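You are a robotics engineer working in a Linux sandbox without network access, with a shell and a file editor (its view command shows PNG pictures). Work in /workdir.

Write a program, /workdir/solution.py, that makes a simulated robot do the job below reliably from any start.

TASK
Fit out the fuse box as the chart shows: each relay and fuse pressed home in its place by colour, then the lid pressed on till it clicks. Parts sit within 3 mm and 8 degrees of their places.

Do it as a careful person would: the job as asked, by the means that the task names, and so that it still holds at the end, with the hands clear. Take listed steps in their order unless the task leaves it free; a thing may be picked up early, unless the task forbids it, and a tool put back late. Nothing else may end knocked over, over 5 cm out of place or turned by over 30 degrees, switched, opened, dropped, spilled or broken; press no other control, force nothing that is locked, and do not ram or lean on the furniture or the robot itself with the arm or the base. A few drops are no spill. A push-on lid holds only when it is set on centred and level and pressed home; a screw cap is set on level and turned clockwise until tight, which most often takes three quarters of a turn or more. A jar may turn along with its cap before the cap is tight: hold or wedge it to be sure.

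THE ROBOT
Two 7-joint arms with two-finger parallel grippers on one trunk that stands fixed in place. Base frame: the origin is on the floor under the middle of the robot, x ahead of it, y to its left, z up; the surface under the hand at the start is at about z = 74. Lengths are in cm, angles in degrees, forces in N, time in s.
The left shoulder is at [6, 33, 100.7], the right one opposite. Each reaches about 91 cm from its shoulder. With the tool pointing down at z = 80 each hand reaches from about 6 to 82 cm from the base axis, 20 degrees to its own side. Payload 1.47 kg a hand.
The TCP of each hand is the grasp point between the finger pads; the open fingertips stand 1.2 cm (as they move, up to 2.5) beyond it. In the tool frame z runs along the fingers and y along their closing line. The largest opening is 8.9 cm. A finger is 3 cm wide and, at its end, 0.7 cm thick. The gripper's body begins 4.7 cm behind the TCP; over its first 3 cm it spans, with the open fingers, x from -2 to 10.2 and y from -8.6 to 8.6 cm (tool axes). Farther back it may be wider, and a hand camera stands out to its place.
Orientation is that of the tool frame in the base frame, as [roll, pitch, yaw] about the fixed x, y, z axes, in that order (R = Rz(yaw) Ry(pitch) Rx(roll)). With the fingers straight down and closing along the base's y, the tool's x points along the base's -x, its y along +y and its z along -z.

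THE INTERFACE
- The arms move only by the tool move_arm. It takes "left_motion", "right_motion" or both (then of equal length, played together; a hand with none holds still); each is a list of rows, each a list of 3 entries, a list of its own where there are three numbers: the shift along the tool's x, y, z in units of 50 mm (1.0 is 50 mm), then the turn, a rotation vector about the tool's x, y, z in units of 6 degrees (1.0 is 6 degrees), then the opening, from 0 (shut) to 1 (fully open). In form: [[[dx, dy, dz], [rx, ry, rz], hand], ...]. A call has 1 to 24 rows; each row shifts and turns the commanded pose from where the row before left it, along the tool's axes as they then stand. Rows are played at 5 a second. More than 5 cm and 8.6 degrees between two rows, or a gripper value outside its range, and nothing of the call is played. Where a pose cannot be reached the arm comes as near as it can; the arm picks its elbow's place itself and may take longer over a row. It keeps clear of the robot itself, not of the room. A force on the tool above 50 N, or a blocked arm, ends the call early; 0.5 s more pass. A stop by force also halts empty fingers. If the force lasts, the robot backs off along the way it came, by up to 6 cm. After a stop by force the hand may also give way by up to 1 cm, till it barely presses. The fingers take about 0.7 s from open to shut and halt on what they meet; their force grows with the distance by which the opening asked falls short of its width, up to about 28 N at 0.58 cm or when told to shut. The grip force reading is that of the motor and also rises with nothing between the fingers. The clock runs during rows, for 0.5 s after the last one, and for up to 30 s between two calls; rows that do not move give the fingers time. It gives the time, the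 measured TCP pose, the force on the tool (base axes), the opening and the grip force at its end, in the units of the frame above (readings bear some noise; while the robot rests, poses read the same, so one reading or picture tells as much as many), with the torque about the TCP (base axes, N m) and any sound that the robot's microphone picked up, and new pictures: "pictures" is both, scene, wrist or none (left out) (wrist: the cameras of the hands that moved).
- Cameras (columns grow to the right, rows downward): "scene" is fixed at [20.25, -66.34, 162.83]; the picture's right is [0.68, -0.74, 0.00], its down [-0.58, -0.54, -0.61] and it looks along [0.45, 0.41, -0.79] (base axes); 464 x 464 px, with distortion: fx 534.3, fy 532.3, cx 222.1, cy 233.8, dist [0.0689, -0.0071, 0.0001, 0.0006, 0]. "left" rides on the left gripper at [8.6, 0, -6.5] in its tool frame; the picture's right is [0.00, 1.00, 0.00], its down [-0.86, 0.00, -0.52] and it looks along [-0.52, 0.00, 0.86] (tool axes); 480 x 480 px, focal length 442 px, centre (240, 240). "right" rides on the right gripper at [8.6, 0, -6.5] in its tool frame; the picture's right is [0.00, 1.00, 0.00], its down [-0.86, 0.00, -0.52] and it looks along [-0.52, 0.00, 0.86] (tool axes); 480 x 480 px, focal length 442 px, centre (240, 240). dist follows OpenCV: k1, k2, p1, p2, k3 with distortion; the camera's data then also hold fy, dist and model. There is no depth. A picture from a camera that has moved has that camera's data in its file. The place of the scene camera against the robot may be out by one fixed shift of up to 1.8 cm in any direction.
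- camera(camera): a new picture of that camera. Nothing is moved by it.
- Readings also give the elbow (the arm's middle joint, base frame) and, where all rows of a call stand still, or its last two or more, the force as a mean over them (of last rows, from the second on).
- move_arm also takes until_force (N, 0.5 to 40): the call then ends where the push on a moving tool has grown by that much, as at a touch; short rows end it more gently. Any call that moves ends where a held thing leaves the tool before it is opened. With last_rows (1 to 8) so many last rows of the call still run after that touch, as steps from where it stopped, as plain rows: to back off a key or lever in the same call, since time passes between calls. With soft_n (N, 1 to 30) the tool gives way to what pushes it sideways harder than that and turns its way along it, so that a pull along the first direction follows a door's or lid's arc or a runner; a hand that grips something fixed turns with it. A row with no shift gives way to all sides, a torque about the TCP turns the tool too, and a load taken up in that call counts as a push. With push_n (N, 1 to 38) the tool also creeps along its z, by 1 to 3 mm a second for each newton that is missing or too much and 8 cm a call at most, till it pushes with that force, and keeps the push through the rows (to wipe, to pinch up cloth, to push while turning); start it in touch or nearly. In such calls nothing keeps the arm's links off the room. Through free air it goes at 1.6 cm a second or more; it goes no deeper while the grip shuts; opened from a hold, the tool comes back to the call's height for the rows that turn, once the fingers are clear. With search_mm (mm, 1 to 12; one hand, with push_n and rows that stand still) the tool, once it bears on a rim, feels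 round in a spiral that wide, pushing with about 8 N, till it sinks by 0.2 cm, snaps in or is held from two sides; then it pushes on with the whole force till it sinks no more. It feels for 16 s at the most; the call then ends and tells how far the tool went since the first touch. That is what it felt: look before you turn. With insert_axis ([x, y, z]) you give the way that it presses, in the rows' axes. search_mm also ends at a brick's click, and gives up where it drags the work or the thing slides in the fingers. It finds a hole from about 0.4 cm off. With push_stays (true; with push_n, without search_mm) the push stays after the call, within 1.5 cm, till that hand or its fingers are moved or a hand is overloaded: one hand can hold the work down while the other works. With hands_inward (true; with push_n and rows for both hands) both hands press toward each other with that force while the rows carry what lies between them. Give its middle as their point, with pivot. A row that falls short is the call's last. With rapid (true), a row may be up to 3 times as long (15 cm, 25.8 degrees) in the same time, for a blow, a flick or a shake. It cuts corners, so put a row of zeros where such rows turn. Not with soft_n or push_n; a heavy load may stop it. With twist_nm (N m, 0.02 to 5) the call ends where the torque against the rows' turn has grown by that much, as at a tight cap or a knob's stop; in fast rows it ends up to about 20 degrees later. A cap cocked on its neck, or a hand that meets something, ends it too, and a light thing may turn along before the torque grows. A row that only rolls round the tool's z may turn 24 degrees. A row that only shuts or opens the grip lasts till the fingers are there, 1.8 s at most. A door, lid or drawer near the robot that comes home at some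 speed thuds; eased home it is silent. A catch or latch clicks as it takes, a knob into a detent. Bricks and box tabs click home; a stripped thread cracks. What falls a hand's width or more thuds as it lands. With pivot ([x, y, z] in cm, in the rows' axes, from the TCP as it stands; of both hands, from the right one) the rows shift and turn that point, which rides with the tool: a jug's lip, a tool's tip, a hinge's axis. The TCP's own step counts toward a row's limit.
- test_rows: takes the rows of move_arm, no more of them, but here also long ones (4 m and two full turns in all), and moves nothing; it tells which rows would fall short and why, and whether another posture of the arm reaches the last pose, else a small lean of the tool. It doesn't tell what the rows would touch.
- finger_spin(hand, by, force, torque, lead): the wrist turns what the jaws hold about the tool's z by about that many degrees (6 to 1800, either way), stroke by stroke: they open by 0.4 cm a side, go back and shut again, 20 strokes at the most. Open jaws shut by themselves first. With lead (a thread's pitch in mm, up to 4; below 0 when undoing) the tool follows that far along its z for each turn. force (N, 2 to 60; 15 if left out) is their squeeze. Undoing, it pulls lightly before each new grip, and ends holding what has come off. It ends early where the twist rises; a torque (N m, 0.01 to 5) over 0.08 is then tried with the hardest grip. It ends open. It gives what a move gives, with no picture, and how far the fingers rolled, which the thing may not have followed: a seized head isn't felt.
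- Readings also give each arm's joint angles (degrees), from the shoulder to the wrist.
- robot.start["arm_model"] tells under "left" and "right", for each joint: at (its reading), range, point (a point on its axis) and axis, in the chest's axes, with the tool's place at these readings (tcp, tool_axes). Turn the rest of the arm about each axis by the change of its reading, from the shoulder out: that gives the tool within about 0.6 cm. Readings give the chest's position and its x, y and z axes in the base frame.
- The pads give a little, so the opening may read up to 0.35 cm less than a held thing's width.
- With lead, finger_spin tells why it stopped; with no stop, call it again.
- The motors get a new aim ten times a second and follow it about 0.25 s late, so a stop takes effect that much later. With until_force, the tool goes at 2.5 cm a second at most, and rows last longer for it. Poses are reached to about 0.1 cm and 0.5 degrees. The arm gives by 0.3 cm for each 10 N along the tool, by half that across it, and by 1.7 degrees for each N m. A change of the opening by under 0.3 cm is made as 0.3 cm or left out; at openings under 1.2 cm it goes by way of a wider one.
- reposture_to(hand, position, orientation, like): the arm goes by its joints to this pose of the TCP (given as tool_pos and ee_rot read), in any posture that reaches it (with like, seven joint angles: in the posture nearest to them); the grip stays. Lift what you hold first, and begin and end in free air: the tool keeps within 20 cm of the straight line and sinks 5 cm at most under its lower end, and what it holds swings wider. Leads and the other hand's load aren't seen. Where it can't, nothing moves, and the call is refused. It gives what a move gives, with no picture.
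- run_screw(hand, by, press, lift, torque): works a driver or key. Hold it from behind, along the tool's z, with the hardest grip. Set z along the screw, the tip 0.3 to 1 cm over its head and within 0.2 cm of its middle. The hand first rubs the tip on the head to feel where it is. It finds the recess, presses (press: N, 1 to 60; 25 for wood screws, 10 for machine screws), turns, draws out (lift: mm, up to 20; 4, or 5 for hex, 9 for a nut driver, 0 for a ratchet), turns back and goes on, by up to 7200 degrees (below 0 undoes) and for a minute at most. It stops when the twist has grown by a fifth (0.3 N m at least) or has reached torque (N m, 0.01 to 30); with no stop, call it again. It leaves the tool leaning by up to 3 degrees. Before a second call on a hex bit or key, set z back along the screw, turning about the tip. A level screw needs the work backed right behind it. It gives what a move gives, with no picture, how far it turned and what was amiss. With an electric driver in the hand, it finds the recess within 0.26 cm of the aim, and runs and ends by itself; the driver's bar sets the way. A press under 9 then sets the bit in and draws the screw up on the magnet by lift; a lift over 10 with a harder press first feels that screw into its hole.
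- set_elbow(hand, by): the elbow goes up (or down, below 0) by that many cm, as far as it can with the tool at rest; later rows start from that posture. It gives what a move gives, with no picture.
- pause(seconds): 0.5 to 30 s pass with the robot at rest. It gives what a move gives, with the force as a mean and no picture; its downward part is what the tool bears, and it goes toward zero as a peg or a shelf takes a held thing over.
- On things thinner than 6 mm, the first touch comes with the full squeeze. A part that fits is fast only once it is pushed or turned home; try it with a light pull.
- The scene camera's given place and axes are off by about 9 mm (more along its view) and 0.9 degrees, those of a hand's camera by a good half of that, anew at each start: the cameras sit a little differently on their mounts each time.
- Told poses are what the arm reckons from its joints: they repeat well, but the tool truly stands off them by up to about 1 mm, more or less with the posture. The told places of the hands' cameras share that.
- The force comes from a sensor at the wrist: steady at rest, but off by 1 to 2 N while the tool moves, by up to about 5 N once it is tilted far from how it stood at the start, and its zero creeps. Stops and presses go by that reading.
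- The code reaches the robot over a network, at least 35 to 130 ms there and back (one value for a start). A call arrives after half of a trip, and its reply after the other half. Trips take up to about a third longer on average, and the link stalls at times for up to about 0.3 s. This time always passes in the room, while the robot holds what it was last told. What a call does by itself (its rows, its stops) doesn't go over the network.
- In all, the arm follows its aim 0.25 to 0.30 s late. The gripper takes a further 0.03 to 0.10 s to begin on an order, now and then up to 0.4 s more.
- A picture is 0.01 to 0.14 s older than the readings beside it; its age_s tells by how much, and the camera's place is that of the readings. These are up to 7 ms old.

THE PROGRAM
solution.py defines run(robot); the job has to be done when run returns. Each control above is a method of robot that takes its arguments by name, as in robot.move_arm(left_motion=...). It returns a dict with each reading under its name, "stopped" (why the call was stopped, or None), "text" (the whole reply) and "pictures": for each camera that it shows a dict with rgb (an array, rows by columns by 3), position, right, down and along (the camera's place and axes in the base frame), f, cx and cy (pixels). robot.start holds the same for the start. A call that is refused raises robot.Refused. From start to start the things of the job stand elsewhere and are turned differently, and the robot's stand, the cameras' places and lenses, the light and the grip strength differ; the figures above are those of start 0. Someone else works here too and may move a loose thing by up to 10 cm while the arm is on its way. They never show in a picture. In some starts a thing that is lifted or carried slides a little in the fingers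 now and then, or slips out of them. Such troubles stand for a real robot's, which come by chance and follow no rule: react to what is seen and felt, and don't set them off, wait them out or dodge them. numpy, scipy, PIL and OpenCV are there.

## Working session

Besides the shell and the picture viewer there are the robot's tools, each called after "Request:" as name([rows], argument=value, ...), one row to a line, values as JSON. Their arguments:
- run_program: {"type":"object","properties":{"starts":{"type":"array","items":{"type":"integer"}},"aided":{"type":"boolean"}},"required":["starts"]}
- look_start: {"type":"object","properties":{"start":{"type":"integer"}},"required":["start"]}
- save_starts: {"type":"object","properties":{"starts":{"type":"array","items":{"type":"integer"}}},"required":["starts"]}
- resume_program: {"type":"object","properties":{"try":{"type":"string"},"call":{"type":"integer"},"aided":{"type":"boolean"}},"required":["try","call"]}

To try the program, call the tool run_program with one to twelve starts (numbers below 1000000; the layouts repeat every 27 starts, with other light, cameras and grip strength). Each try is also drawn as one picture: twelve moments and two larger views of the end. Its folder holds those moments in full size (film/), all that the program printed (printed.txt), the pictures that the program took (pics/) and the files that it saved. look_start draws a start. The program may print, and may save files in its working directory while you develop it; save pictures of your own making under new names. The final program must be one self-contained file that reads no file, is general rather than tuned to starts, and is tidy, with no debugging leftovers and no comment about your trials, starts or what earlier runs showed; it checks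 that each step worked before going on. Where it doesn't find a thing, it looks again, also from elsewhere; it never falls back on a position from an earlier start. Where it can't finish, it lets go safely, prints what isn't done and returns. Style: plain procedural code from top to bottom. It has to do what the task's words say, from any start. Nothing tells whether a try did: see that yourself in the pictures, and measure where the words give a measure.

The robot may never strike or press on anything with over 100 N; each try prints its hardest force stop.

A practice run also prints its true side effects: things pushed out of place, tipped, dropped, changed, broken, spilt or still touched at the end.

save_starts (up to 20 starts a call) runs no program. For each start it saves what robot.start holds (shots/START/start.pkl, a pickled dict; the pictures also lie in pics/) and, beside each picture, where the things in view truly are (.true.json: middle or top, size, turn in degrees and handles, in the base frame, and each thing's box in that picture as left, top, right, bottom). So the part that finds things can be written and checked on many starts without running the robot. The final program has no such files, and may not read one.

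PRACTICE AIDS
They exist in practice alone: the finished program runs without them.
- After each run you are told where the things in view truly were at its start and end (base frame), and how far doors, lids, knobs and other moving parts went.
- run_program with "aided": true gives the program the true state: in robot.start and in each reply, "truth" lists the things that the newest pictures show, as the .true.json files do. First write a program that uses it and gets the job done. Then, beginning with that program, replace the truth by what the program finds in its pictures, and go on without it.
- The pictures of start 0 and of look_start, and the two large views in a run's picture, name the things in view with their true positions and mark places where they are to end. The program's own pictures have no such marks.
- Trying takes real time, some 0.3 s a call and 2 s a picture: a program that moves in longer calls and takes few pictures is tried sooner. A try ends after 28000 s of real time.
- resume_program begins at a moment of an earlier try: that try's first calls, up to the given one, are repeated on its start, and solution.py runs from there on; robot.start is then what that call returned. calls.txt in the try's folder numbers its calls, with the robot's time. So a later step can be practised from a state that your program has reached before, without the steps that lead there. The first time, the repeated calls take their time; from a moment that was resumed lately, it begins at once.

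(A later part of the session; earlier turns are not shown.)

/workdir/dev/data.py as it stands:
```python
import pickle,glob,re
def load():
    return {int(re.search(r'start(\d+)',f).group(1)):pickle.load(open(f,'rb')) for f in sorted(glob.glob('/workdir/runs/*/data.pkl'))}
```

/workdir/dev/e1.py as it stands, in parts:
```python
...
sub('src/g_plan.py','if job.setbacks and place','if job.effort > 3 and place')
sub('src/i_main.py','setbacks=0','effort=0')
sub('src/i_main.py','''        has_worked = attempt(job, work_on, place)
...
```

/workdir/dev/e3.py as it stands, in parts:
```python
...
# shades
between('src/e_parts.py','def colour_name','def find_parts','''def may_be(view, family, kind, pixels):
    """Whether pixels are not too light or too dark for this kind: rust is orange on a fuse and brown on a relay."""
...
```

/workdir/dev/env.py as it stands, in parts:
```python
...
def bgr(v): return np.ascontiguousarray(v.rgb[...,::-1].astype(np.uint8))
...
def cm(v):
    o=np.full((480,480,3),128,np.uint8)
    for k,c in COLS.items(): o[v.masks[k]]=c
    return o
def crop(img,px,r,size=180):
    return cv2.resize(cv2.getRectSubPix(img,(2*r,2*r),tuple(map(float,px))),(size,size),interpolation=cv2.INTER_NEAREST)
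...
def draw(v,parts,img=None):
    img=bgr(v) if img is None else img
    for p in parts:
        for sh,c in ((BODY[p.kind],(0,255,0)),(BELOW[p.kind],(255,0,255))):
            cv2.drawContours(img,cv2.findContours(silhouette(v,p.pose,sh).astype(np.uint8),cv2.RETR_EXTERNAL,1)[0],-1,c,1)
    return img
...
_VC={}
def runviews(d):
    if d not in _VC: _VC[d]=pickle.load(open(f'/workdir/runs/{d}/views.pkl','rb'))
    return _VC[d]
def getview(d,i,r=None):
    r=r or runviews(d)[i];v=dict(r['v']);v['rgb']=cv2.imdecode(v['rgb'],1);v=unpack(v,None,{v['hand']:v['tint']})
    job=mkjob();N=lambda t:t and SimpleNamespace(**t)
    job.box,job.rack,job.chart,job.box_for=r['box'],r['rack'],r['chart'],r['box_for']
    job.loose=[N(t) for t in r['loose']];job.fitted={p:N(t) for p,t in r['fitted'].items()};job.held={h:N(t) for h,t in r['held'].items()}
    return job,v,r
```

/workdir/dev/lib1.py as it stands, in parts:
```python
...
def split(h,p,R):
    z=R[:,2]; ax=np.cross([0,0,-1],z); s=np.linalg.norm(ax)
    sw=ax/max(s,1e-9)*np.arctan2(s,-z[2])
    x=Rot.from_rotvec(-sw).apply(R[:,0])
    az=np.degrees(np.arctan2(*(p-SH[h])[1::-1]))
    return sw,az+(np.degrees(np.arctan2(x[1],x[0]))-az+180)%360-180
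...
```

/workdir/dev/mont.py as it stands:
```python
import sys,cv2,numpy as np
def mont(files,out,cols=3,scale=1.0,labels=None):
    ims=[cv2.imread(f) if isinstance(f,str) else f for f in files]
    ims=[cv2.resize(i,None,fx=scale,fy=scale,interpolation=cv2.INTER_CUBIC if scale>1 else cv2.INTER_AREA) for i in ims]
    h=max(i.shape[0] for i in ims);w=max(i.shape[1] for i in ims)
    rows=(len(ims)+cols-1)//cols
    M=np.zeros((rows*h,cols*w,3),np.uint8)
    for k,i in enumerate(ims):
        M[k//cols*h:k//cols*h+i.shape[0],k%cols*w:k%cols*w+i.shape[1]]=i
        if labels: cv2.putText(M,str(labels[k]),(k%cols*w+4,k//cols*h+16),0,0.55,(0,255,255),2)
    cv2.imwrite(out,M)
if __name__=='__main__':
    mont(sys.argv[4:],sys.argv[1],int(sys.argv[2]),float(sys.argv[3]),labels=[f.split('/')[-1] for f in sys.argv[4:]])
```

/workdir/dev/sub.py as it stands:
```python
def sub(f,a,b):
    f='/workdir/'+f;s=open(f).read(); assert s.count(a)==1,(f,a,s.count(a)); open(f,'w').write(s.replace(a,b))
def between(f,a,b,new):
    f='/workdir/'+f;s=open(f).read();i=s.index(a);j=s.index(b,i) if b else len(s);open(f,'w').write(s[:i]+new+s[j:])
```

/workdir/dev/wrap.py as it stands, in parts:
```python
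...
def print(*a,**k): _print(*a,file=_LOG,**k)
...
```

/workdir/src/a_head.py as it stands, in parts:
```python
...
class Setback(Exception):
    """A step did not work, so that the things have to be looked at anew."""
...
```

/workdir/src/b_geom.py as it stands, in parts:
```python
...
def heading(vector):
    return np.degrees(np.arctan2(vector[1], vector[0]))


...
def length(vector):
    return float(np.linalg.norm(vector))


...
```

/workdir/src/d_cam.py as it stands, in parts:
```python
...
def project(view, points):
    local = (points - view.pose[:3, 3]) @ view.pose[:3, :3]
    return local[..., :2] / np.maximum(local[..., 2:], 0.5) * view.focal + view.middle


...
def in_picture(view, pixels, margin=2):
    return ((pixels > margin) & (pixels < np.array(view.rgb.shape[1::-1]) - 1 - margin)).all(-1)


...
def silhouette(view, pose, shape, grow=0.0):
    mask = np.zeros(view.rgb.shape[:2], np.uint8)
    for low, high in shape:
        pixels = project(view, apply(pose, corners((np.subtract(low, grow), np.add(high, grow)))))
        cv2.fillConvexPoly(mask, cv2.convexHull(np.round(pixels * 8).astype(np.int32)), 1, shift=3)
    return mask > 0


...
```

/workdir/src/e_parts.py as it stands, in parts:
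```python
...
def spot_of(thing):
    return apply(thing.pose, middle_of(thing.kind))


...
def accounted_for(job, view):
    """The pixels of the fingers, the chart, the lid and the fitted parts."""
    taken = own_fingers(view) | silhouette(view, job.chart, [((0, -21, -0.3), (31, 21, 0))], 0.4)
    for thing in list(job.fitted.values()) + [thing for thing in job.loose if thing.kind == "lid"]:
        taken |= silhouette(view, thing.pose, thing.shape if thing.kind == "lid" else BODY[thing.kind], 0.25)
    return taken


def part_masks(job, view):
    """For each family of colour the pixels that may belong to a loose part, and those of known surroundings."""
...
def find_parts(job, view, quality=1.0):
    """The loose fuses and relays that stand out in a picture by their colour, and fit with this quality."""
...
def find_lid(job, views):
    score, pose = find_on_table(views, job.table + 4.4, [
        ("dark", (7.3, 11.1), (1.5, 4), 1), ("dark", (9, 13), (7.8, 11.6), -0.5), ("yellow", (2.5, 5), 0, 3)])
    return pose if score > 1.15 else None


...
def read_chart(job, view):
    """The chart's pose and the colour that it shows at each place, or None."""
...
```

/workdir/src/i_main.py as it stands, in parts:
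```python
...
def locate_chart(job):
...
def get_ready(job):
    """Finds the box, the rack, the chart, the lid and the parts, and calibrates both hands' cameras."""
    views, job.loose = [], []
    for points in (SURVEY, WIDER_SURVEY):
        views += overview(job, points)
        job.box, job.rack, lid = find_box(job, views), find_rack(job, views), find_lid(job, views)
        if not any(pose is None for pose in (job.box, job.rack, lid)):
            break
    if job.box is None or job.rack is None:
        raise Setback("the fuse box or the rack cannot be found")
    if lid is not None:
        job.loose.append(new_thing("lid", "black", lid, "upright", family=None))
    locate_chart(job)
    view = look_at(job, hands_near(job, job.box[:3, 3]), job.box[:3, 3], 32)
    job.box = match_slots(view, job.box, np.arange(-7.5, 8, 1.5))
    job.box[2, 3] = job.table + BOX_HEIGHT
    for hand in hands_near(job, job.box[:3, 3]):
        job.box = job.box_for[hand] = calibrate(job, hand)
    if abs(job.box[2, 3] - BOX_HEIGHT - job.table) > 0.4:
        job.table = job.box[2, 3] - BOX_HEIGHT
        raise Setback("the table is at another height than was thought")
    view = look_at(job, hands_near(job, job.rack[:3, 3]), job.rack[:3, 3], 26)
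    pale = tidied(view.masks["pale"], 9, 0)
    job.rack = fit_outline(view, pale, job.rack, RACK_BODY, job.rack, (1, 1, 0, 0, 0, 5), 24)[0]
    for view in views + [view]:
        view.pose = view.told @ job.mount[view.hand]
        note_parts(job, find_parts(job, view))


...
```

```bash
cd /workdir/dev; cat > q4.py <<'E'
# q4.py run first last x y z : crops of the views that show a point, with what is found
from env import *
d=sys.argv[1];P=np.array(list(map(float,sys.argv[4:7])));I=[];L=[]
for i in range(int(sys.argv[2]),int(sys.argv[3])+1):
    job,v,r=getview(d,i);px=project(v,P)
    if not in_picture(v,px,5): continue
    F=[p for p in find_parts(job,v) if length(spot_of(p)-P)<4];F5=[p for p in find_parts(job,v,.5) if length(spot_of(p)-P)<4]
    m=part_masks(job,v);tk=accounted_for(job,v)
    print(i,r['where'][-4:-2],px.round(),round(v.scale,1),[(p.colour,p.rest) for p in F],[(p.colour,p.rest) for p in F5],'taken',tk[int(px[1]),int(px[0])])
    im=draw(v,F5);cv2.drawContours(im,cv2.findContours(tk.astype(np.uint8),cv2.RETR_LIST,1)[0],-1,(0,0,255),1)
    I.append(np.hstack([crop(im,px,int(6*v.scale),160),crop(cm(v),px,int(6*v.scale),160)]));L.append(i)
mont(I,'/workdir/v/a.png',4,1,L)
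E
python q4.py 025_start109 44 109 45.69 -64.95 75.4
```

```text
50 ['locate_part', 'overview'] [411. 337.] 10.5 [] [] taken True
52 ['locate_part', 'overview'] [197. 134.] 10.5 [] [('white', 'flat')] taken False
67 ['locate_part', 'overview'] [412. 338.] 10.5 [] [] taken True
68 ['locate_part', 'overview'] [199. 136.] 10.5 [] [] taken False
83 ['locate_part', 'overview'] [410. 338.] 10.5 [] [] taken True
85 ['locate_part', 'overview'] [304. 157.] 10.5 [] [('white', 'flat')] taken False
100 ['locate_part', 'overview'] [412. 338.] 10.5 [] [] taken True
101 ['locate_part', 'overview'] [152. 166.] 10.5 [] [('white', 'flat')] taken False
109 ['locate_part', 'look_closely'] [194. 246.] 21.6 [('white', 'flat')] [('white', 'flat')] taken False
```

View /workdir/v/a.png

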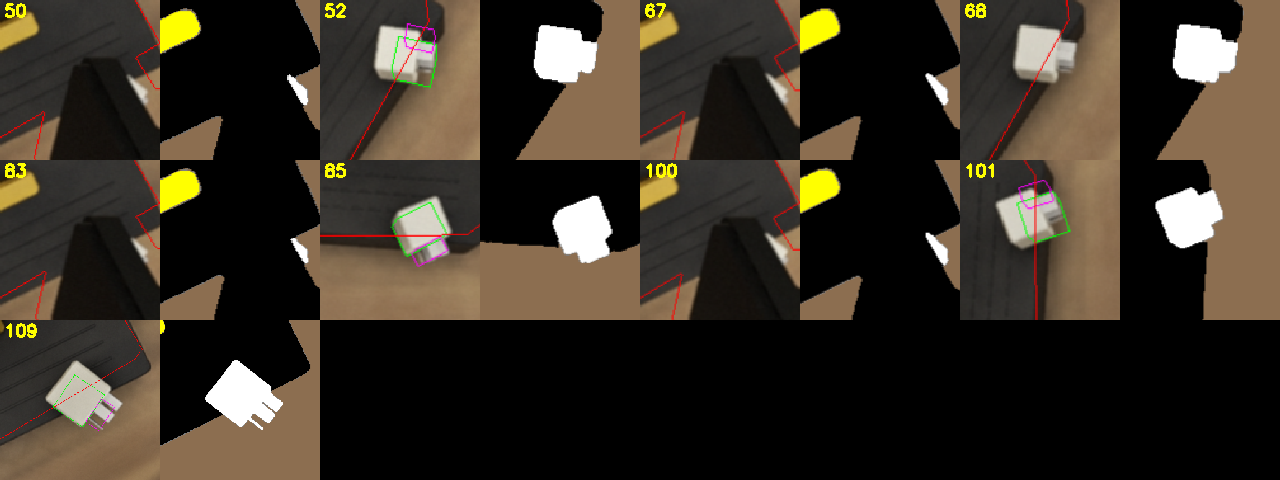

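```bash
cd /workdir/dev; python q4.py 025_start109 113 144 75.65 -8.09 75.4
```

```text
117 ['locate_part', 'overview'] [310. 266.] 10.5 [] [('brown', 'flat')] taken False
122 ['locate_part', 'overview'] [160. 336.] 10.5 [('brown', 'flat')] [('brown', 'flat')] taken False
128 ['locate_part', 'look_closely'] [229. 234.] 21.5 [] [('brown', 'flat')] taken False
133 ['locate_part', 'overview'] [311. 266.] 10.5 [] [('brown', 'flat')] taken False
138 ['locate_part', 'overview'] [162. 333.] 10.5 [] [('brown', 'flat')] taken False
144 ['locate_part', 'look_closely'] [225. 235.] 21.6 [] [('brown', 'flat')] taken False
```

View /workdir/v/a.png

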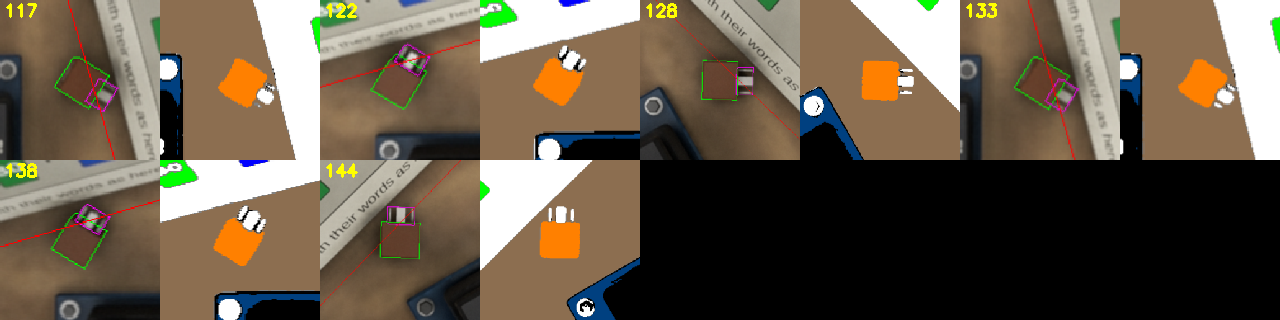

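```bash
cd /workdir/dev; cat > q5.py <<'E'
from env import *
import env
I=[];L=[]
for d in sorted(glob.glob('/workdir/runs/02[35]_*/views.pkl')):
    d=d.split('/')[-2];V=runviews(d)
    job=SimpleNamespace(**pickle.loads(pickle.load(open(f'/workdir/runs/{d}/jobs.pkl','rb'))[0][1]))
    i=[i for i,r in enumerate(V) if 'locate_chart' in r['where']][-1]
    _,v,r=getview(d,i);old=read_chart(job,v)[0];v.pose=v.told@job.mount[v.hand];new=read_chart(job,v)[0]
    S=[getview(d,k)[1] for k in range(7)];l0=find_lid(job,S)
    for s in S: s.pose=s.told@job.mount[s.hand]
    l1=find_lid(job,S)
    print(d,old[:3,3],round(heading(old[:,1])),new[:3,3],round(heading(new[:,1])),'rel',(new[:3,3]-job.box[:3,3])[:2],'lid',l0[:2,3],l1 if l1 is None else l1[:2,3])
    im=bgr(v)
    for c,col in((old,(0,0,255)),(new,(0,255,0))):
        cv2.drawContours(im,cv2.findContours(silhouette(v,c,[((0,-21,-.3),(31,21,0))]).astype(np.uint8),cv2.RETR_LIST,1)[0],-1,col,1)
    I.append(im);L.append(d[-8:]);env._VC.clear()
mont(I[:12],'/workdir/v/a.png',4,.8,L)
E
python q5.py
```

```text
023_start108 [ 81.33 -23.5   74.  ] 80 [ 81.02 -23.14  74.  ] 81 rel [18.09 -3.13] lid [ 59. -49.] [ 59.5 -49. ]
023_start110 [83.12 -7.15 74.  ] 83 [82.67 -7.8  74.  ] 84 rel [19.63 12.07] lid [ 68.5 -48. ] [ 68.5 -47.5]
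023_start111 [ 85.88 -21.58  74.  ] 93 [ 86.01 -22.47  74.  ] 93 rel [18.01 -7.51] lid [ 60. -45.] [ 59.  -44.5]
023_start112 [ 79.52 -42.6   74.  ] 99 [ 79.56 -42.54  74.  ] 99 rel [ 16.56 -12.58] lid [ 53.5 -64.5] [ 53.5 -64.5]
023_start113 [ 83.89 -18.64  74.  ] 91 [ 83.66 -18.07  74.  ] 90 rel [15.65  6.85] lid [ 78.  -53.5] [ 78.5 -54. ]
023_start114 [87.24 -5.63 74.  ] 87 [86.75 -5.78 74.  ] 86 rel [18.66  4.11] lid [ 66. -49.] [ 66.  -48.5]
023_start115 [ 85.47 -13.51  74.  ] 92 [ 86.   -13.83  74.  ] 91 rel [22.97 -3.83] lid [ 59.  -41.5] [ 58.  -41.5]
023_start116 [ 83.89 -25.01  74.  ] 89 [ 84.24 -25.06  74.  ] 89 rel [21.21 -5.11] lid [ 62.  -50.5] [ 62.  -50.5]
023_start117 [ 81.32 -13.08  74.  ] 76 [ 81.12 -12.23  74.  ] 76 rel [18.11 -2.22] lid [ 56.  -44.5] [ 57.  -44.5]
023_start118 [ 80.82 -20.65  74.  ] 88 [ 80.19 -20.51  74.  ] 87 rel [17.14 -0.54] lid [ 60. -56.] [ 60.5 -56.5]
023_start120 [ 91.33 -16.3   74.  ] 88 [ 90.63 -16.56  74.  ] 88 rel [22.6  3.5] lid [ 62.5 -53. ] [ 62.5 -52.5]
025_start1 [ 79.91 -15.55  74.  ] 104 [ 80.4  -16.35  74.  ] 105 rel [17.37  3.7 ] lid [ 53.5 -60. ] [ 53.5 -59. ]
025_start109 [ 79.66 -16.53  74.  ] 106 [ 80.58 -16.39  74.  ] 105 rel [17.54  3.61] lid [ 54. -59.] [ 53.5 -59. ]
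025_start11 [ 79.71 -13.89  74.  ] 90 [ 79.57 -14.2   74.  ] 90 rel [16.59  5.79] lid [ 51. -51.] [ 51.  -50.5]
025_start14 [ 80.35 -10.93  74.  ] 100 [ 80.01 -11.71  74.  ] 100 rel [17.09  3.29] lid [ 57.5 -43. ] [ 57.  -42.5]
025_start20 [ 88.64 -15.81  74.  ] 86 [ 88.39 -15.84  74.  ] 86 rel [20.39 -5.86] lid [ 70.5 -46. ] [ 71. -46.]
025_start5 [ 83.97 -17.64  74.  ] 91 [ 83.59 -18.18  74.  ] 90 rel [15.57  6.86] lid [ 78.5 -54.5] [ 78.5 -54. ]
```

View /workdir/v/a.png

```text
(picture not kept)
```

```bash
cd /workdir/dev; cat > e2.py <<'E'
from sub import *
sub('src/e_parts.py','[((0, -21, -0.3), (31, 21, 0))], 0.4)','[((1.4, -21, -0.3), (31, 21, 0))], 0.4)')
sub('src/i_main.py','''        raise Setback("the table is at another height than was thought")
''','''        raise Setback("the table is at another height than was thought")
    locate_chart(job)
''')
sub('src/i_main.py','''    """Finds the box, the rack, the chart, the lid and the parts, and calibrates both hands' cameras."""
''','''    """Finds the large things roughly, calibrates both hands' cameras, and then finds all things more exactly."""
''')
E
python e2.py; cat > q6.py <<'E'
from env import *
d='025_start109';P=np.array([75.65,-8.09,75.4]);V=runviews(d)
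J=SimpleNamespace(**pickle.loads(pickle.load(open(f'/workdir/runs/{d}/jobs.pkl','rb'))[0][1]))
i=[i for i,r in enumerate(V) if 'locate_chart' in r['where']][-1]
_,v,r=getview(d,i);v.pose=v.told@J.mount[v.hand];new=read_chart(J,v)[0]
for i in (117,122,128,133,138,144):
    job,v,r=getview(d,i);job.chart=new
    print(i,[(p.colour,p.rest,spot_of(p)) for p in find_parts(job,v) if spot_of(p)[0]>72])
E
python q6.py; for s in 11 14 20; do echo == $s; grep -v 'until_force.: 3\|pushed\|push_n' ../runs/025_start$s/log.txt | grep -B2 'proper\|refused\|touched' | cut -c1-170; done;  for s in 1 5 109; do echo == $s; grep -B3 'proper' ../runs/025_start$s/log.txt | cut -c1-170; done
```

```text
117 [('brown', 'flat', array([75.6 , -8.19, 75.4 ]))]
122 [('brown', 'flat', array([75.68, -8.03, 75.4 ]))]
128 [('brown', 'flat', array([75.61, -8.1 , 75.4 ]))]
133 [('brown', 'flat', array([75.61, -8.21, 75.4 ]))]
138 [('brown', 'flat', array([75.69, -8.05, 75.4 ]))]
144 [('brown', 'flat', array([75.62, -8.09, 75.4 ]))]
== 11
== 14
[159 c86] R1 black flat [71.87 10.64 75.4 ]  -> set_down left cost 1.5 tilt 5 open 4.0 cpu 8 v24 k83
[174 c90]     closed left 0.0 22.8 [0.2, -0.2, -0.1]
R1: the left hand has no proper grip on the black relay
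== 20
[301 c163] R3 white flat [77.37  6.63 75.4 ]  -> set_down left cost 2.6 tilt 25 open 4.0 cpu 9 v34 k159
[320 c168]     closed left 0.0 20.2 [-0.5, -0.4, 0.7]
R3: the left hand has no proper grip on the white relay
--
[436 c226] R3 white flat [ 58.42 -38.26  75.4 ]  -> set_down right cost 9.4 tilt -30 open 4.0 cpu 3 v45 k201
[449 c230]     closed right 2.81 28.2 [-0.7, -0.2, -0.3]
[452 c233] refused reposture_to right [-16.   5.  12. 141.  49.   9. 117.] [-11.   1.  44. 145.  48.  -1.  29.] [ 56. -39.  86.] [ 51. -11.  89.]
== 1
[129 c79] box [ 63.02 -20.06  78.46] [ 63.07 -20.    78.48] rack [-6.48 28.55 -2.76] True 15 ['blac', 'blac', 'blue', 'blue', 'brow', 'gree', 'gree', 'grey', 'oran', 'ora
[151 c82] R1 black flat [71.22  2.1  75.4 ]  -> set_down right cost 6.4 tilt -35 open 3.4 cpu 3 v24 k79
[166 c87]     closed right 0.0 22.4 [0.1, -0.1, 0.3]
R1: the right hand has no proper grip on the black relay
== 5
R2: STAGED DROP
[339 c183] R2 grey flat [ 81.67 -24.33  75.4 ]  -> set_down right cost 3.5 tilt 25 open 4.6 cpu 9 v41 k157
[356 c187]     closed right 0.0 22.8 [0.2, 0.0, 0.2]
R2: the right hand has no proper grip on the grey relay
== 109
R3: stopped (right hand): the force on the tool passed its limit at 50 N (the readings are from after the stop); the commanded pose is now the measured one
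[967 c450] R4 brown flat [69.29  9.66 75.4 ]  -> set_down left cost 5.6 tilt 50 open 4.0 cpu 1 v110 k446
[978 c455]     closed left 0.0 22.8 [1.1, 0.3, -2.2]
R4: the left hand has no proper grip on the brown relay
```

```bash
cd /workdir/runs; grep -n -A32 'F2 blue' 023_start111/log.txt | head -48 | cut -c1-190; echo; grep -n -A20 'F2 blue' 023_start115/log.txt | head -30 | cut -c1-190; echo;  grep -n -A30 'R2 grey' 023_start118/log.txt | head -60 | cut -c1-190
```

```text
54:[720 c364] F2 blue flat [63.58  2.45 74.41]  -> set_down right cost 5.5 tilt 10 open 4.7 cpu 5 v40 k360
55-[739 c370]     closed right 2.21 28.1 [4.9, -0.2, 1.7]
56-F2: the right hand has no proper grip on the blue fuse
57-[745 c375] inspect 0.65 9 v41
58:[750 c379] F2 blue flat [63.4   2.4  74.41]  -> set_down left cost 5.7 tilt -0 open 4.7 cpu 6 v42 k375
59-[766 c384]     closed left 0.0 19.9 [1.3, 1.2, 4.1]
60-F2: the left hand has no proper grip on the blue fuse
61-[776 c390] inspect 0.64 9 v43
62:[782 c394] F2 blue flat [61.52  2.42 74.41]  -> set_down left cost 5.2 tilt -10 open 4.7 cpu 4 v44 k390
63-[796 c398]     closed left 0.0 22.2 [0.4, -0.1, 5.8]
64-F2: the left hand has no proper grip on the blue fuse
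65-[805 c404] inspect 0.66 9 v45
66:[811 c408] F2 blue flat [59.58  2.79 74.41]  -> set_down left cost 5.5 tilt -10 open 4.7 cpu 6 v46 k404
67-[826 c413]     closed left 2.21 28.0 [-1.0, -0.7, 3.0]
68-F2: the left hand has no proper grip on the blue fuse
69-[835 c419] inspect 0.66 9 v47
70:[842 c423] F2 blue flat [58.81  2.76 74.41]  -> set_down right cost 5.4 tilt -0 open 4.1 cpu 6 v48 k419
71-[864 c431]     closed right 3.4 27.8 [0.2, -0.4, 0.2]
72:[884 c441] F2 blue flat [ 47.   -17.96  74.41]  -> hand_over left cost 3.6 tilt 0 open 4.1 cpu 0 v49 k438
73-[900 c448]     closed left 2.92 28.2 [0.2, 0.9, 0.3]
74-[912 c454]     closed right 0.87 27.9 [-0.2, 0.0, 0.3]
75-[928 c461]     move_arm {'push_n': 30, 'search_mm': 4} stopped in row 10 (right hand): it sank and bears again, or is held fr | heard snap F 1 [[0.04, 0.02, -0.9]]
76-[928 c461]     pushed [-4.37  3.58 -0.14] 0.87 [-0.5, -0.1, 0.9]
77-[969 c490] F3 yellow flat [41.56  9.35 74.41]  -> hand_over left cost 3.8 tilt 0 open 4.1 cpu 0 v57 k463
78-[978 c494]     closed left 2.92 27.9 [0.1, 0.7, 0.0]
79-[990 c500]     closed right 0.87 28.1 [0.4, -0.1, -0.1]
80-[1011 c510]     move_arm {'push_n': 30, 'search_mm': 4} stopped in row 10 (right hand): it sank and bears again, or is held fr | heard snap F 2 [[0.02, 0.0, -0.91]]
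81-[1011 c510]     pushed [-4.36 -0.03 -0.06] 0.87 [-1.3, 0.1, 1.1]
82-[1019 c516] F4 red upright [63.78 13.54 76.78]  -> fit_in right cost 1.1 tilt 15 open 2.1 cpu 0 v58 k512
83-[1036 c524]     closed right 0.87 27.8 [0.3, 0.3, -0.1]
84-[1050 c530]     move_arm {'push_n': 30, 'search_mm': 4} stopped in row 10 (right hand): it sank and bears again, or is held fr | heard snap F 1 [[-0.04, -0.02, -1.1]]
85-[1050 c530]     pushed [-4.34 -3.62 -0.11] 0.87 [1.1, 0.2, -0.7]
86-[1058 c535] F5 orange flat [46.09 -6.04 74.41]  -> hand_over left cost 3.1 tilt 0 open 4.1 cpu 0 v59 k532
87-[1069 c540]     closed left 2.92 28.0 [0.2, 0.7, 0.3]
88-[1085 c549]     closed right 0.87 27.3 [0.6, 0.0, 0.0]
89-[1102 c557]     move_arm {'push_n': 30, 'search_mm': 4} stopped in row 10 (right hand): it sank and bears again, or is held fr | heard snap F 1 [[0.01, -0.02, -1.06]]
90-[1102 c557]     pushed [-4.38 -7.2  -0.06] 0.87 [-0.8, 0.0, 0.9]
91-[1108 c562] inspect 0.65 13 v60
92-[1114 c568] lid black upright [ 59.15 -44.93  79.3 ]  -> fit_in right cost 1.2 tilt -0 open 2.8 cpu 0 v62 k562
93-[1124 c572]     closed right 1.61 28.1 [-0.4, 0.4, 0.9]
94-[1144 c583]     move_arm {'push_n': 26} None | heard snap F 23 []
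95-[1146 c584]     pushed [0.05 0.   3.19] 1.61 [2.1, 0.3, 2.1]
96-The fuse box is fitted out and its lid is on.

64:[778 c405] F2 blue flat [60.6   3.82 75.09]  -> set_down right cost 1.9 tilt -0 open 3.5 cpu 2 v42 k401
65-[794 c413]     closed right 0.0 21.4 [-0.1, -0.5, 5.6]
66-F2: the right hand has no proper grip on the blue fuse
67-[801 c418] inspect 0.61 9 v43
68:[807 c422] F2 blue flat [60.37  5.59 74.41]  -> set_down right cost 5.1 tilt -5 open 4.8 cpu 5 v44 k418
69-[824 c428]     closed right 0.0 22.1 [0.2, 0.1, 1.8]
70-F2: the right hand has no proper grip on the blue fuse
71-[831 c433] inspect 0.61 9 v45
72:[836 c437] F2 blue flat [58.93  6.24 74.41]  -> set_down right cost 2.8 tilt -5 open 4.1 cpu 4 v46 k433
73-[853 c443]     closed right 0.0 21.8 [-0.1, 0.1, 2.4]
74-F2: the right hand has no proper grip on the blue fuse
75-[859 c448] inspect 0.63 9 v47
76:[865 c452] F2 blue flat [58.71  6.52 74.41]  -> set_down right cost 3.7 tilt -10 open 4.1 cpu 5 v48 k448
77-[884 c458]     closed right 2.91 28.0 [0.0, 0.3, 0.0]
78:[900 c468] F2 blue flat [47.04  2.01 74.41]  -> hand_over left cost 3.9 tilt -0 open 4.1 cpu 0 v49 k464
79-[910 c472]     closed left 2.91 27.7 [0.7, 0.5, 0.2]
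80-[921 c478]     closed right 0.88 27.9 [0.7, -0.6, 0.1]
81-[936 c485]     move_arm {'push_n': 30, 'search_mm': 4} stopped in row 10 (right hand): it sank and bears again, or is held fr | heard snap F 1 [[0.03, 0.02, -0.88]]
82-[936 c485]     pushed [-4.38  3.6  -0.03] 0.88 [1.3, 0.3, 0.1]
83-[944 c491] F3 yellow upright [54.2  25.69 76.78]  -> fit_in left cost 0.6 tilt 0 open 2.1 cpu 0 v50 k487
84-[954 c495]     closed left 0.88 27.9 [0.5, 0.3, 0.2]
85-[966 c502]     move_arm {'push_n': 30, 'search_mm': 4} stopped in row 10 (left hand): it sank and bears again, or is held fro | heard snap F 1 [[-0.02, 0.03, -1.03]]
86-[966 c502]     pushed [-4.39 -0.02 -0.07] 0.88 [1.1, 0.1, 0.1]
87-[974 c508] F4 red flat [67.96 16.12 74.41]  -> hand_over left cost 3.8 tilt -0 open 4.1 cpu 0 v51 k504
88-[982 c512]     closed left 2.91 28.4 [0.4, 0.1, 0.2]
89-[994 c518]     closed right 0.88 27.9 [0.3, -0.3, 0.3]
90-[1010 c527]     move_arm {'push_n': 30, 'search_mm': 4} stopped in row 10 (right hand): it sank and bears again, or is held fr | heard snap F 1 [[0.0, 0.02, -1.0]]
91-[1010 c527]     pushed [-4.37 -3.6  -0.07] 0.88 [1.3, 0.4, 0.2]
92-[1018 c532] F5 orange flat [49.41 -6.36 74.41]  -> hand_over left cost 3.2 tilt 0 open 4.1 cpu 0 v52 k529
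93-[1033 c540]     closed left 2.91 28.1 [0.3, 0.3, -0.4]

10:[239 c126] R2 grey flat [78.52 25.45 75.4 ]  -> set_down left cost 4.5 tilt 50 open 4.0 cpu 1 v26 k122
11-[249 c131]     closed left 2.8 27.9 [-0.6, -0.1, 0.0]
12-[261 c138]     move_arm {'until_force': 3} stopped in row 7 (left hand): the force on the tool changed by as much | heard None F 1 []
13:[272 c144] R2 grey upright [44.97 -0.09 76.43]  -> fit_in right cost 1.3 tilt -0 open 4.0 cpu 0 v27 k140
14-[284 c151]     closed right 2.8 28.0 [0.0, 0.6, 0.3]
15-[298 c157]     move_arm {'push_n': 30, 'search_mm': 4} stopped in row 10 (right hand): it sank and bears again, or is held fr | heard None F 1 [[-0.04, 0.06, -0.59]]
16-[298 c157]     pushed [4.17 2.62 0.81] 2.8 [-0.4, 0.5, 0.7]
17-[306 c158]     move_arm {'push_n': 30, 'search_mm': 7} stopped in row 10 (right hand): it sank and bears again, or is held fr | heard None F 1 [[-0.19, -0.11, 0.02]]
18-[306 c158]     pushed [4.1  2.57 0.83] 2.8 [0.3, 0.2, 0.6]
19-R2: the grey relay did not go into its place
20-[319 c165]     move_arm {'until_force': 3} stopped in row 7 (right hand): the force on the tool changed by as muc | heard None F 1 []
21-[324 c170] inspect 0.64 1 v28
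22:[330 c174] R2 grey upright [45.11  0.05 76.43]  -> fit_in right cost 1.1 tilt 0 open 4.0 cpu 0 v29 k170
23-[344 c180]     closed right 2.8 28.2 [0.0, 0.2, 1.1]
24-[363 c187]     move_arm {'push_n': 30, 'search_mm': 4} stopped in row 10 (right hand): it sank and bears again, or is held fr | heard None F 1 [[-0.25, -0.13, -0.35]]
25-[363 c187]     pushed [4.11 2.53 0.86] 2.8 [-0.1, 1.2, 0.5]
26-[372 c188]     move_arm {'push_n': 30, 'search_mm': 7} stopped in row 10 (right hand): it sank and bears again, or is held fr | heard None F 1 [[-0.08, -0.09, -0.01]]
27-[372 c188]     pushed [4.07 2.52 0.87] 2.8 [0.0, 0.7, 0.7]
28-R2: the grey relay did not go into its place
29-[384 c195]     move_arm {'until_force': 3} stopped in row 6 (right hand): the force on the tool changed by as muc | heard None F 1 []
30-[390 c200] inspect 0.62 1 v30
31:[395 c204] R2 grey upright [44.97  0.07 76.43]  -> fit_in right cost 1.2 tilt -10 open 4.0 cpu 0 v31 k200
32-[409 c211]     closed right 2.8 28.0 [-0.6, 0.3, 0.3]
33-[422 c218]     move_arm {'push_n': 30, 'search_mm': 4} stopped in row 10 (right hand): it sank and bears again, or is held fr | heard None F 1 [[0.03, -0.01, -0.63]]
34-[422 c218]     pushed [4.15 2.55 0.57] 2.8 [-0.3, 0.9, 0.2]
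35-[432 c224]     move_arm {'push_n': 32} None | heard snap F 30 []
36-[433 c225]     pushed [4.13 2.55 0.07] 2.8 [0.0, 1.4, 3.5]
37-[443 c231] R3 white flat [71.92  0.69 75.4 ]  -> set_down left cost 4.7 tilt 50 open 4.0 cpu 2 v32 k227
38-[453 c235]     closed left 2.8 27.7 [-0.2, 0.7, 0.2]
39-[474 c247] R3 white upright [44.99  0.03 76.43]  -> fit_in right cost 1.4 tilt 0 open 4.0 cpu 0 v33 k244
40-[485 c252]     closed right 2.8 27.8 [-0.7, 0.4, 0.6]
41-[510 c258]     move_arm {'push_n': 30, 'search_mm': 4} stopped in row 10 (right hand): it sank and bears again, or is held fr | heard None F 2 [[0.18, 0.13, -0.4]]
42-[510 c258]     pushed [ 4.23 -2.43  0.54] 2.8 [0.9, 1.2, -0.3]
43-[520 c264]     move_arm {'push_n': 32} None | heard snap F 32 []
44-[521 c265]     pushed [ 4.19 -2.47  0.12] 2.8 [1.1, 1.6, 5.0]
45-[530 c271] R4 brown flat [72.57 15.11 75.4 ]  -> set_down left cost 4.6 tilt 50 open 4.0 cpu 1 v34 k267
46-[541 c276]     closed left 2.8 27.2 [0.6, 0.1, 0.2]
47-[561 c289] R4 brown upright [45.03  0.02 76.43]  -> fit_in right cost 1.6 tilt -5 open 4.0 cpu 0 v35 k285
48-[572 c295]     closed right 2.8 27.2 [-0.1, 0.6, 1.0]
49-[576 c298] refused reposture_to right [ 38.  19.  -0. 107.  -4.  57. -44.] [ 1. 31.  2. 86.  5. 63. 91.] [49. -2. 88.] [ 67. -28.  90.]
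50-R4: the relay slipped out of the right hand
51-[588 c306] inspect 0.61 3 v36
52-[636 c336] R4 brown upside down [49.3   7.14 75.27]  -> set_down right cost 4.1 tilt 55 open 3.4 cpu 13 v45 k306
53-[667 c345]     closed right 2.8 28.1 [1.6, 1.6, -1.0]
54-[690 c359] R4 brown flat [45.09 -0.08 75.4 ]  -> set_down right cost 6.0 tilt -35 open 4.0 cpu 4 v46 k355
55-[707 c367]     closed right 2.8 27.9 [0.2, 1.3, 0.5]
56-[729 c378] R4 brown upright [45.09  0.18 76.43]  -> fit_in right cost 0.9 tilt 0 open 4.0 cpu 0 v47 k374
57-[742 c384]     closed right 2.8 28.0 [-0.1, 1.0, -0.2]
58-[762 c392]     move_arm {'push_n': 30, 'search_mm': 4} stopped in row 10 (right hand): it sank and bears again, or is held fr | heard None F 2 [[-0.13, -0.08, -0.32]]
59-[762 c392]     pushed [ 4.19 -7.5   0.53] 2.8 [1.0, 1.3, -0.8]
60-[767 c395]     move_arm {'push_n': 22} None | heard snap F 21 []
61-[769 c396]     pushed [ 4.19 -7.48  0.19] 2.8 [0.6, 1.6, 4.1]
```

```bash
cd /workdir/dev; cat > q7.py <<'E'
import glob,re,numpy as np
R=[];F=[]
for f in sorted(glob.glob('/workdir/runs/0[12][0-9]_*/log.txt')):
    if int(f.split('/')[-2][:3])<14: continue
    L=open(f).read().split('\n');pl=None
    for i,l in enumerate(L):
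        if m:=re.search(r'\] (\w+) .*-> (\w+)',l): pl=m[1]
        if 'search_mm' in l and 'pushed' in L[i+1]:
            z=float(re.search(r'pushed \[(.*?)\]',L[i+1])[1].split()[2]);snap='snap' in l
            nxt=[]
            for k in L[i+2:i+7]:
                if '->' in k or 'inspect' in k: break
                nxt.append(re.sub(r'\[\d+ c\d+\]\s+|move_arm|stopped in.*?\||None','',k)[:48])
            if not snap:
                (R if pl[0]=='R' else F).append(z)
                if z>.62: print(f.split('/')[-2],pl,z,re.search(r'search_mm.: (\d)',l)[1],l[-24:],nxt[:3])
print(np.sort(R));print(np.sort(F))
E
python q7.py | cut -c1-250; grep -h "push_n': [0-9]*} None | heard snap" ../runs/0{19,2?}_*/log.txt | grep -o "push_n': [0-9]*" | sort | uniq -c; grep -c tips ../runs/0{1[4-9],2?}_*/log.txt | grep -v ':0'; grep -n 'passed its limit' ../runs/0{1[4-9],2?}_*/log.txt | cut -c1-140
```

```text
014_start25 R4 0.67 4 3 [[-0.06, 0.02, -0.62]] [" {'push_n': 30, 'search_mm': 7}  heard  F 2 [[-0", 'pushed [ 4.02 -7.5   0.67] 2.79 [2.1, -0.1, 0.1]', 'R4: the brown relay did not go into its place']
014_start25 R4 0.67 7  [[-0.25, -0.04, -0.03]] ['R4: the brown relay did not go into its place', 'carried 2.79 true-est [ 0.11  0.18 -0.23] tilt 2', " {'until_force': 3}  heard  F 1 []"]
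016_start20 R3 0.75 4  [[-0.21, -0.11, -0.33]] [" {'until_force': 4}  heard  F 1 []", " {'push_n': 22}  | heard snap F 18 []", 'tips 0.01 True']
017_start19 F8 0.64 4 1 [[0.04, -0.32, -0.72]] ['pushed [-0.34 -1.8   0.52] 0.89 [0.5, -1.5, 5.9]', " {'until_force': 4}  heard  F 2 []", " {'push_n': 26}  heard snap F 3 []"]
017_start8 F8 1.16 4  [[-0.12, -0.17, -0.81]] [" {'push_n': 30, 'search_mm': 7}  heard snap F 1 ", 'pushed [-0.46 -1.77 -0.16] 0.88 [0.7, -0.3, 0.4]']
019_start43 R3 0.64 4  2 [[-0.02, 0.09, -0.6]] [" {'push_n': 32}  | heard snap F 31 []", 'pushed [ 4.23 -2.41  0.15] 2.8 [1.7, -0.4, 4.0]']
020_start21 F4 1.18 4  [[-0.15, -0.25, -0.83]] [" {'push_n': 30, 'search_mm': 7}  heard  F 2 [[0.", 'pushed [-4.35 -3.45  0.84] 0.9 [0.2, 1.4, 0.9]', 'F4: the red fuse did not go into its place']
020_start21 F4 0.84 7 F 2 [[0.36, 0.5, -0.36]] ['F4: the red fuse did not go into its place']
020_start21 F4 0.81 4  [[-0.03, -0.01, -0.13]] ['pushed [-4.44 -3.48  0.77] 0.9 [-0.3, 4.1, 8.0]', 'pushed [-4.46 -3.81  0.63] 0.94 [2.4, 2.3, 5.5]', " {'until_force': 4}  heard  F 2 []"]
020_start21 F4 1.0 4 3 [[0.32, -0.06, -0.15]] ['pushed [-4.43 -3.43  0.93] 0.94 [-1.8, 4.4, 9.1]', 'F4: the red fuse did not go into its place', ' {}  | heard  F 10 []']
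020_start21 F4 0.83 4 3 [[-0.27, -0.27, -0.1]] [" {'push_n': 30, 'search_mm': 7}  heard  F 2 [[-0", 'pushed [-4.51 -3.77  0.82] 0.9 [0.6, 1.8, 0.8]', " {'push_n': 36}  | heard snap F 30 []"]
020_start21 F4 0.82 7  [[-0.26, -0.03, -0.01]] [" {'push_n': 36}  | heard snap F 30 []", 'pushed [-4.18 -3.58 -0.21] 0.9 [3.3, 2.3, 3.8]']
023_start115 R2 0.79 4 F 2 [[0.16, -0.2, -0.4]] [" {'push_n': 29}  | heard snap F 24 []", 'pushed [4.2  2.52 0.29] 2.8 [2.1, -1.1, 3.2]']
023_start118 R2 0.81 4 1 [[-0.04, 0.06, -0.59]] [" {'push_n': 30, 'search_mm': 7}  heard  F 1 [[-0", 'pushed [4.1  2.57 0.83] 2.8 [0.3, 0.2, 0.6]', 'R2: the grey relay did not go into its place']
023_start118 R2 0.83 7 1 [[-0.19, -0.11, 0.02]] ['R2: the grey relay did not go into its place', " {'until_force': 3}  heard  F 1 []"]
023_start118 R2 0.86 4  [[-0.25, -0.13, -0.35]] [" {'push_n': 30, 'search_mm': 7}  heard  F 1 [[-0", 'pushed [4.07 2.52 0.87] 2.8 [0.0, 0.7, 0.7]', 'R2: the grey relay did not go into its place']
023_start118 R2 0.87 7  [[-0.08, -0.09, -0.01]] ['R2: the grey relay did not go into its place', " {'until_force': 3}  heard  F 1 []"]
024_start109 R3 0.78 4  [[-0.22, -0.02, -0.38]] [" {'push_n': 26}  | heard snap F 23 []", 'pushed [ 4.09 -2.45  0.41] 2.8 [2.6, 1.2, 2.2]']
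[0.11 0.33 0.34 0.34 0.36 0.36 0.36 0.36 0.38 0.38 0.38 0.38 0.39 0.39
 0.4  0.4  0.4  0.4  0.4  0.4  0.41 0.41 0.41 0.41 0.41 0.41 0.42 0.42
 0.42 0.42 0.42 0.42 0.42 0.43 0.43 0.43 0.43 0.43 0.44 0.44 0.44 0.44
 0.45 0.45 0.45 0.45 0.45 0.45 0.45 0.45 0.45 0.45 0.45 0.46 0.46 0.46
 0.46 0.46 0.47 0.47 0.47 0.48 0.48 0.48 0.48 0.48 0.49 0.49 0.49 0.49
 0.49 0.49 0.49 0.5  0.5  0.5  0.5  0.5  0.5  0.5  0.5  0.51 0.52 0.52
 0.52 0.52 0.53 0.53 0.53 0.54 0.54 0.54 0.55 0.56 0.57 0.57 0.64 0.67
 0.67 0.75 0.78 0.79 0.81 0.83 0.86 0.87]
[-0.14 -0.13 -0.07  0.08  0.11  0.12  0.15  0.18  0.24  0.24  0.34  0.35
  0.37  0.64  0.81  0.82  0.83  0.84  1.    1.16  1.18]
      2 push_n': 17
     14 push_n': 22
     23 push_n': 26
     17 push_n': 29
     29 push_n': 32
      8 push_n': 34
      4 push_n': 36
      1 push_n': 38
../runs/014_start2/log.txt:1
../runs/014_start25/log.txt:3
../runs/014_start6/log.txt:2
../runs/014_start7/log.txt:4
../runs/014_start9/log.txt:2
../runs/016_start1/log.txt:2
../runs/016_start10/log.txt:2
../runs/016_start13/log.txt:2
../runs/016_start18/log.txt:1
../runs/016_start20/log.txt:2
../runs/016_start22/log.txt:3
../runs/016_start3/log.txt:5
../runs/016_start4/log.txt:1
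../runs/017_start19/log.txt:1
../runs/018_start13/log.txt:4
../runs/019_start47/log.txt:1
../runs/020_start21/log.txt:1
../runs/022_start30/log.txt:1
../runs/022_start33/log.txt:1
../runs/014_start25/log.txt:26:[355 c205]     move_arm {'push_n': 38} stopped in row 10 (right hand): the force on the tool passed its limit
../runs/014_start25/log.txt:47:[524 c297]     move_arm {'push_n': 38} stopped in row 8 (right hand): the force on the tool passed its limit 
../runs/014_start7/log.txt:11:[212 c126]     move_arm {'push_n': 38} stopped in row 7 (right hand): the force on the tool passed its limit  
../runs/014_start7/log.txt:19:[261 c154]     move_arm {'push_n': 38} stopped in row 9 (left hand): the force on the tool passed its limit a 
../runs/014_start9/log.txt:44:[473 c276]     move_arm {'push_n': 38} stopped in row 8 (right hand): the force on the tool passed its limit  
../runs/016_start1/log.txt:12:[234 c125]     move_arm {'push_n': 32} stopped in row 5 (right hand): the force on the tool passed its limit  
../runs/016_start1/log.txt:26:[367 c199]     move_arm {'push_n': 32} stopped in row 3 (right hand): the force on the tool passed its limit  
../runs/016_start10/log.txt:41:[491 c286]     move_arm {'push_n': 29} stopped in row 5 (right hand): the force on the tool passed its limit 
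../runs/016_start18/log.txt:11:[218 c128]     move_arm {'push_n': 26} stopped in row 5 (right hand): the force on the tool passed its limit 
../runs/016_start3/log.txt:15:[288 c158]     move_arm {'push_n': 26} stopped in row 5 (right hand): the force on the tool passed its limit  
../runs/016_start4/log.txt:11:[233 c127]     move_arm {'push_n': 32} stopped in row 3 (right hand): the force on the tool passed its limit  
../runs/017_start19/log.txt:108:[1638 c791]     move_arm {'push_n': 26} stopped in row 5 (right hand): the force on the tool passed its limi
../runs/018_start2/log.txt:85:[1252 c633]     move_arm {} stopped in row 2 (left hand): the force on the tool passed its limit a | heard Non
../runs/023_start111/log.txt:40:[603 c303]     move_arm {'push_n': 30, 'search_mm': 4} stopped in row 10 (right hand): the force on the tool
../runs/025_start109/log.txt:25:[960 c445]     reposture_to {} stopped (right hand): the force on the tool passed its limit at 50 N ( | hear
../runs/025_start109/log.txt:26:R3: stopped (right hand): the force on the tool passed its limit at 50 N (the readings are from after the st
```

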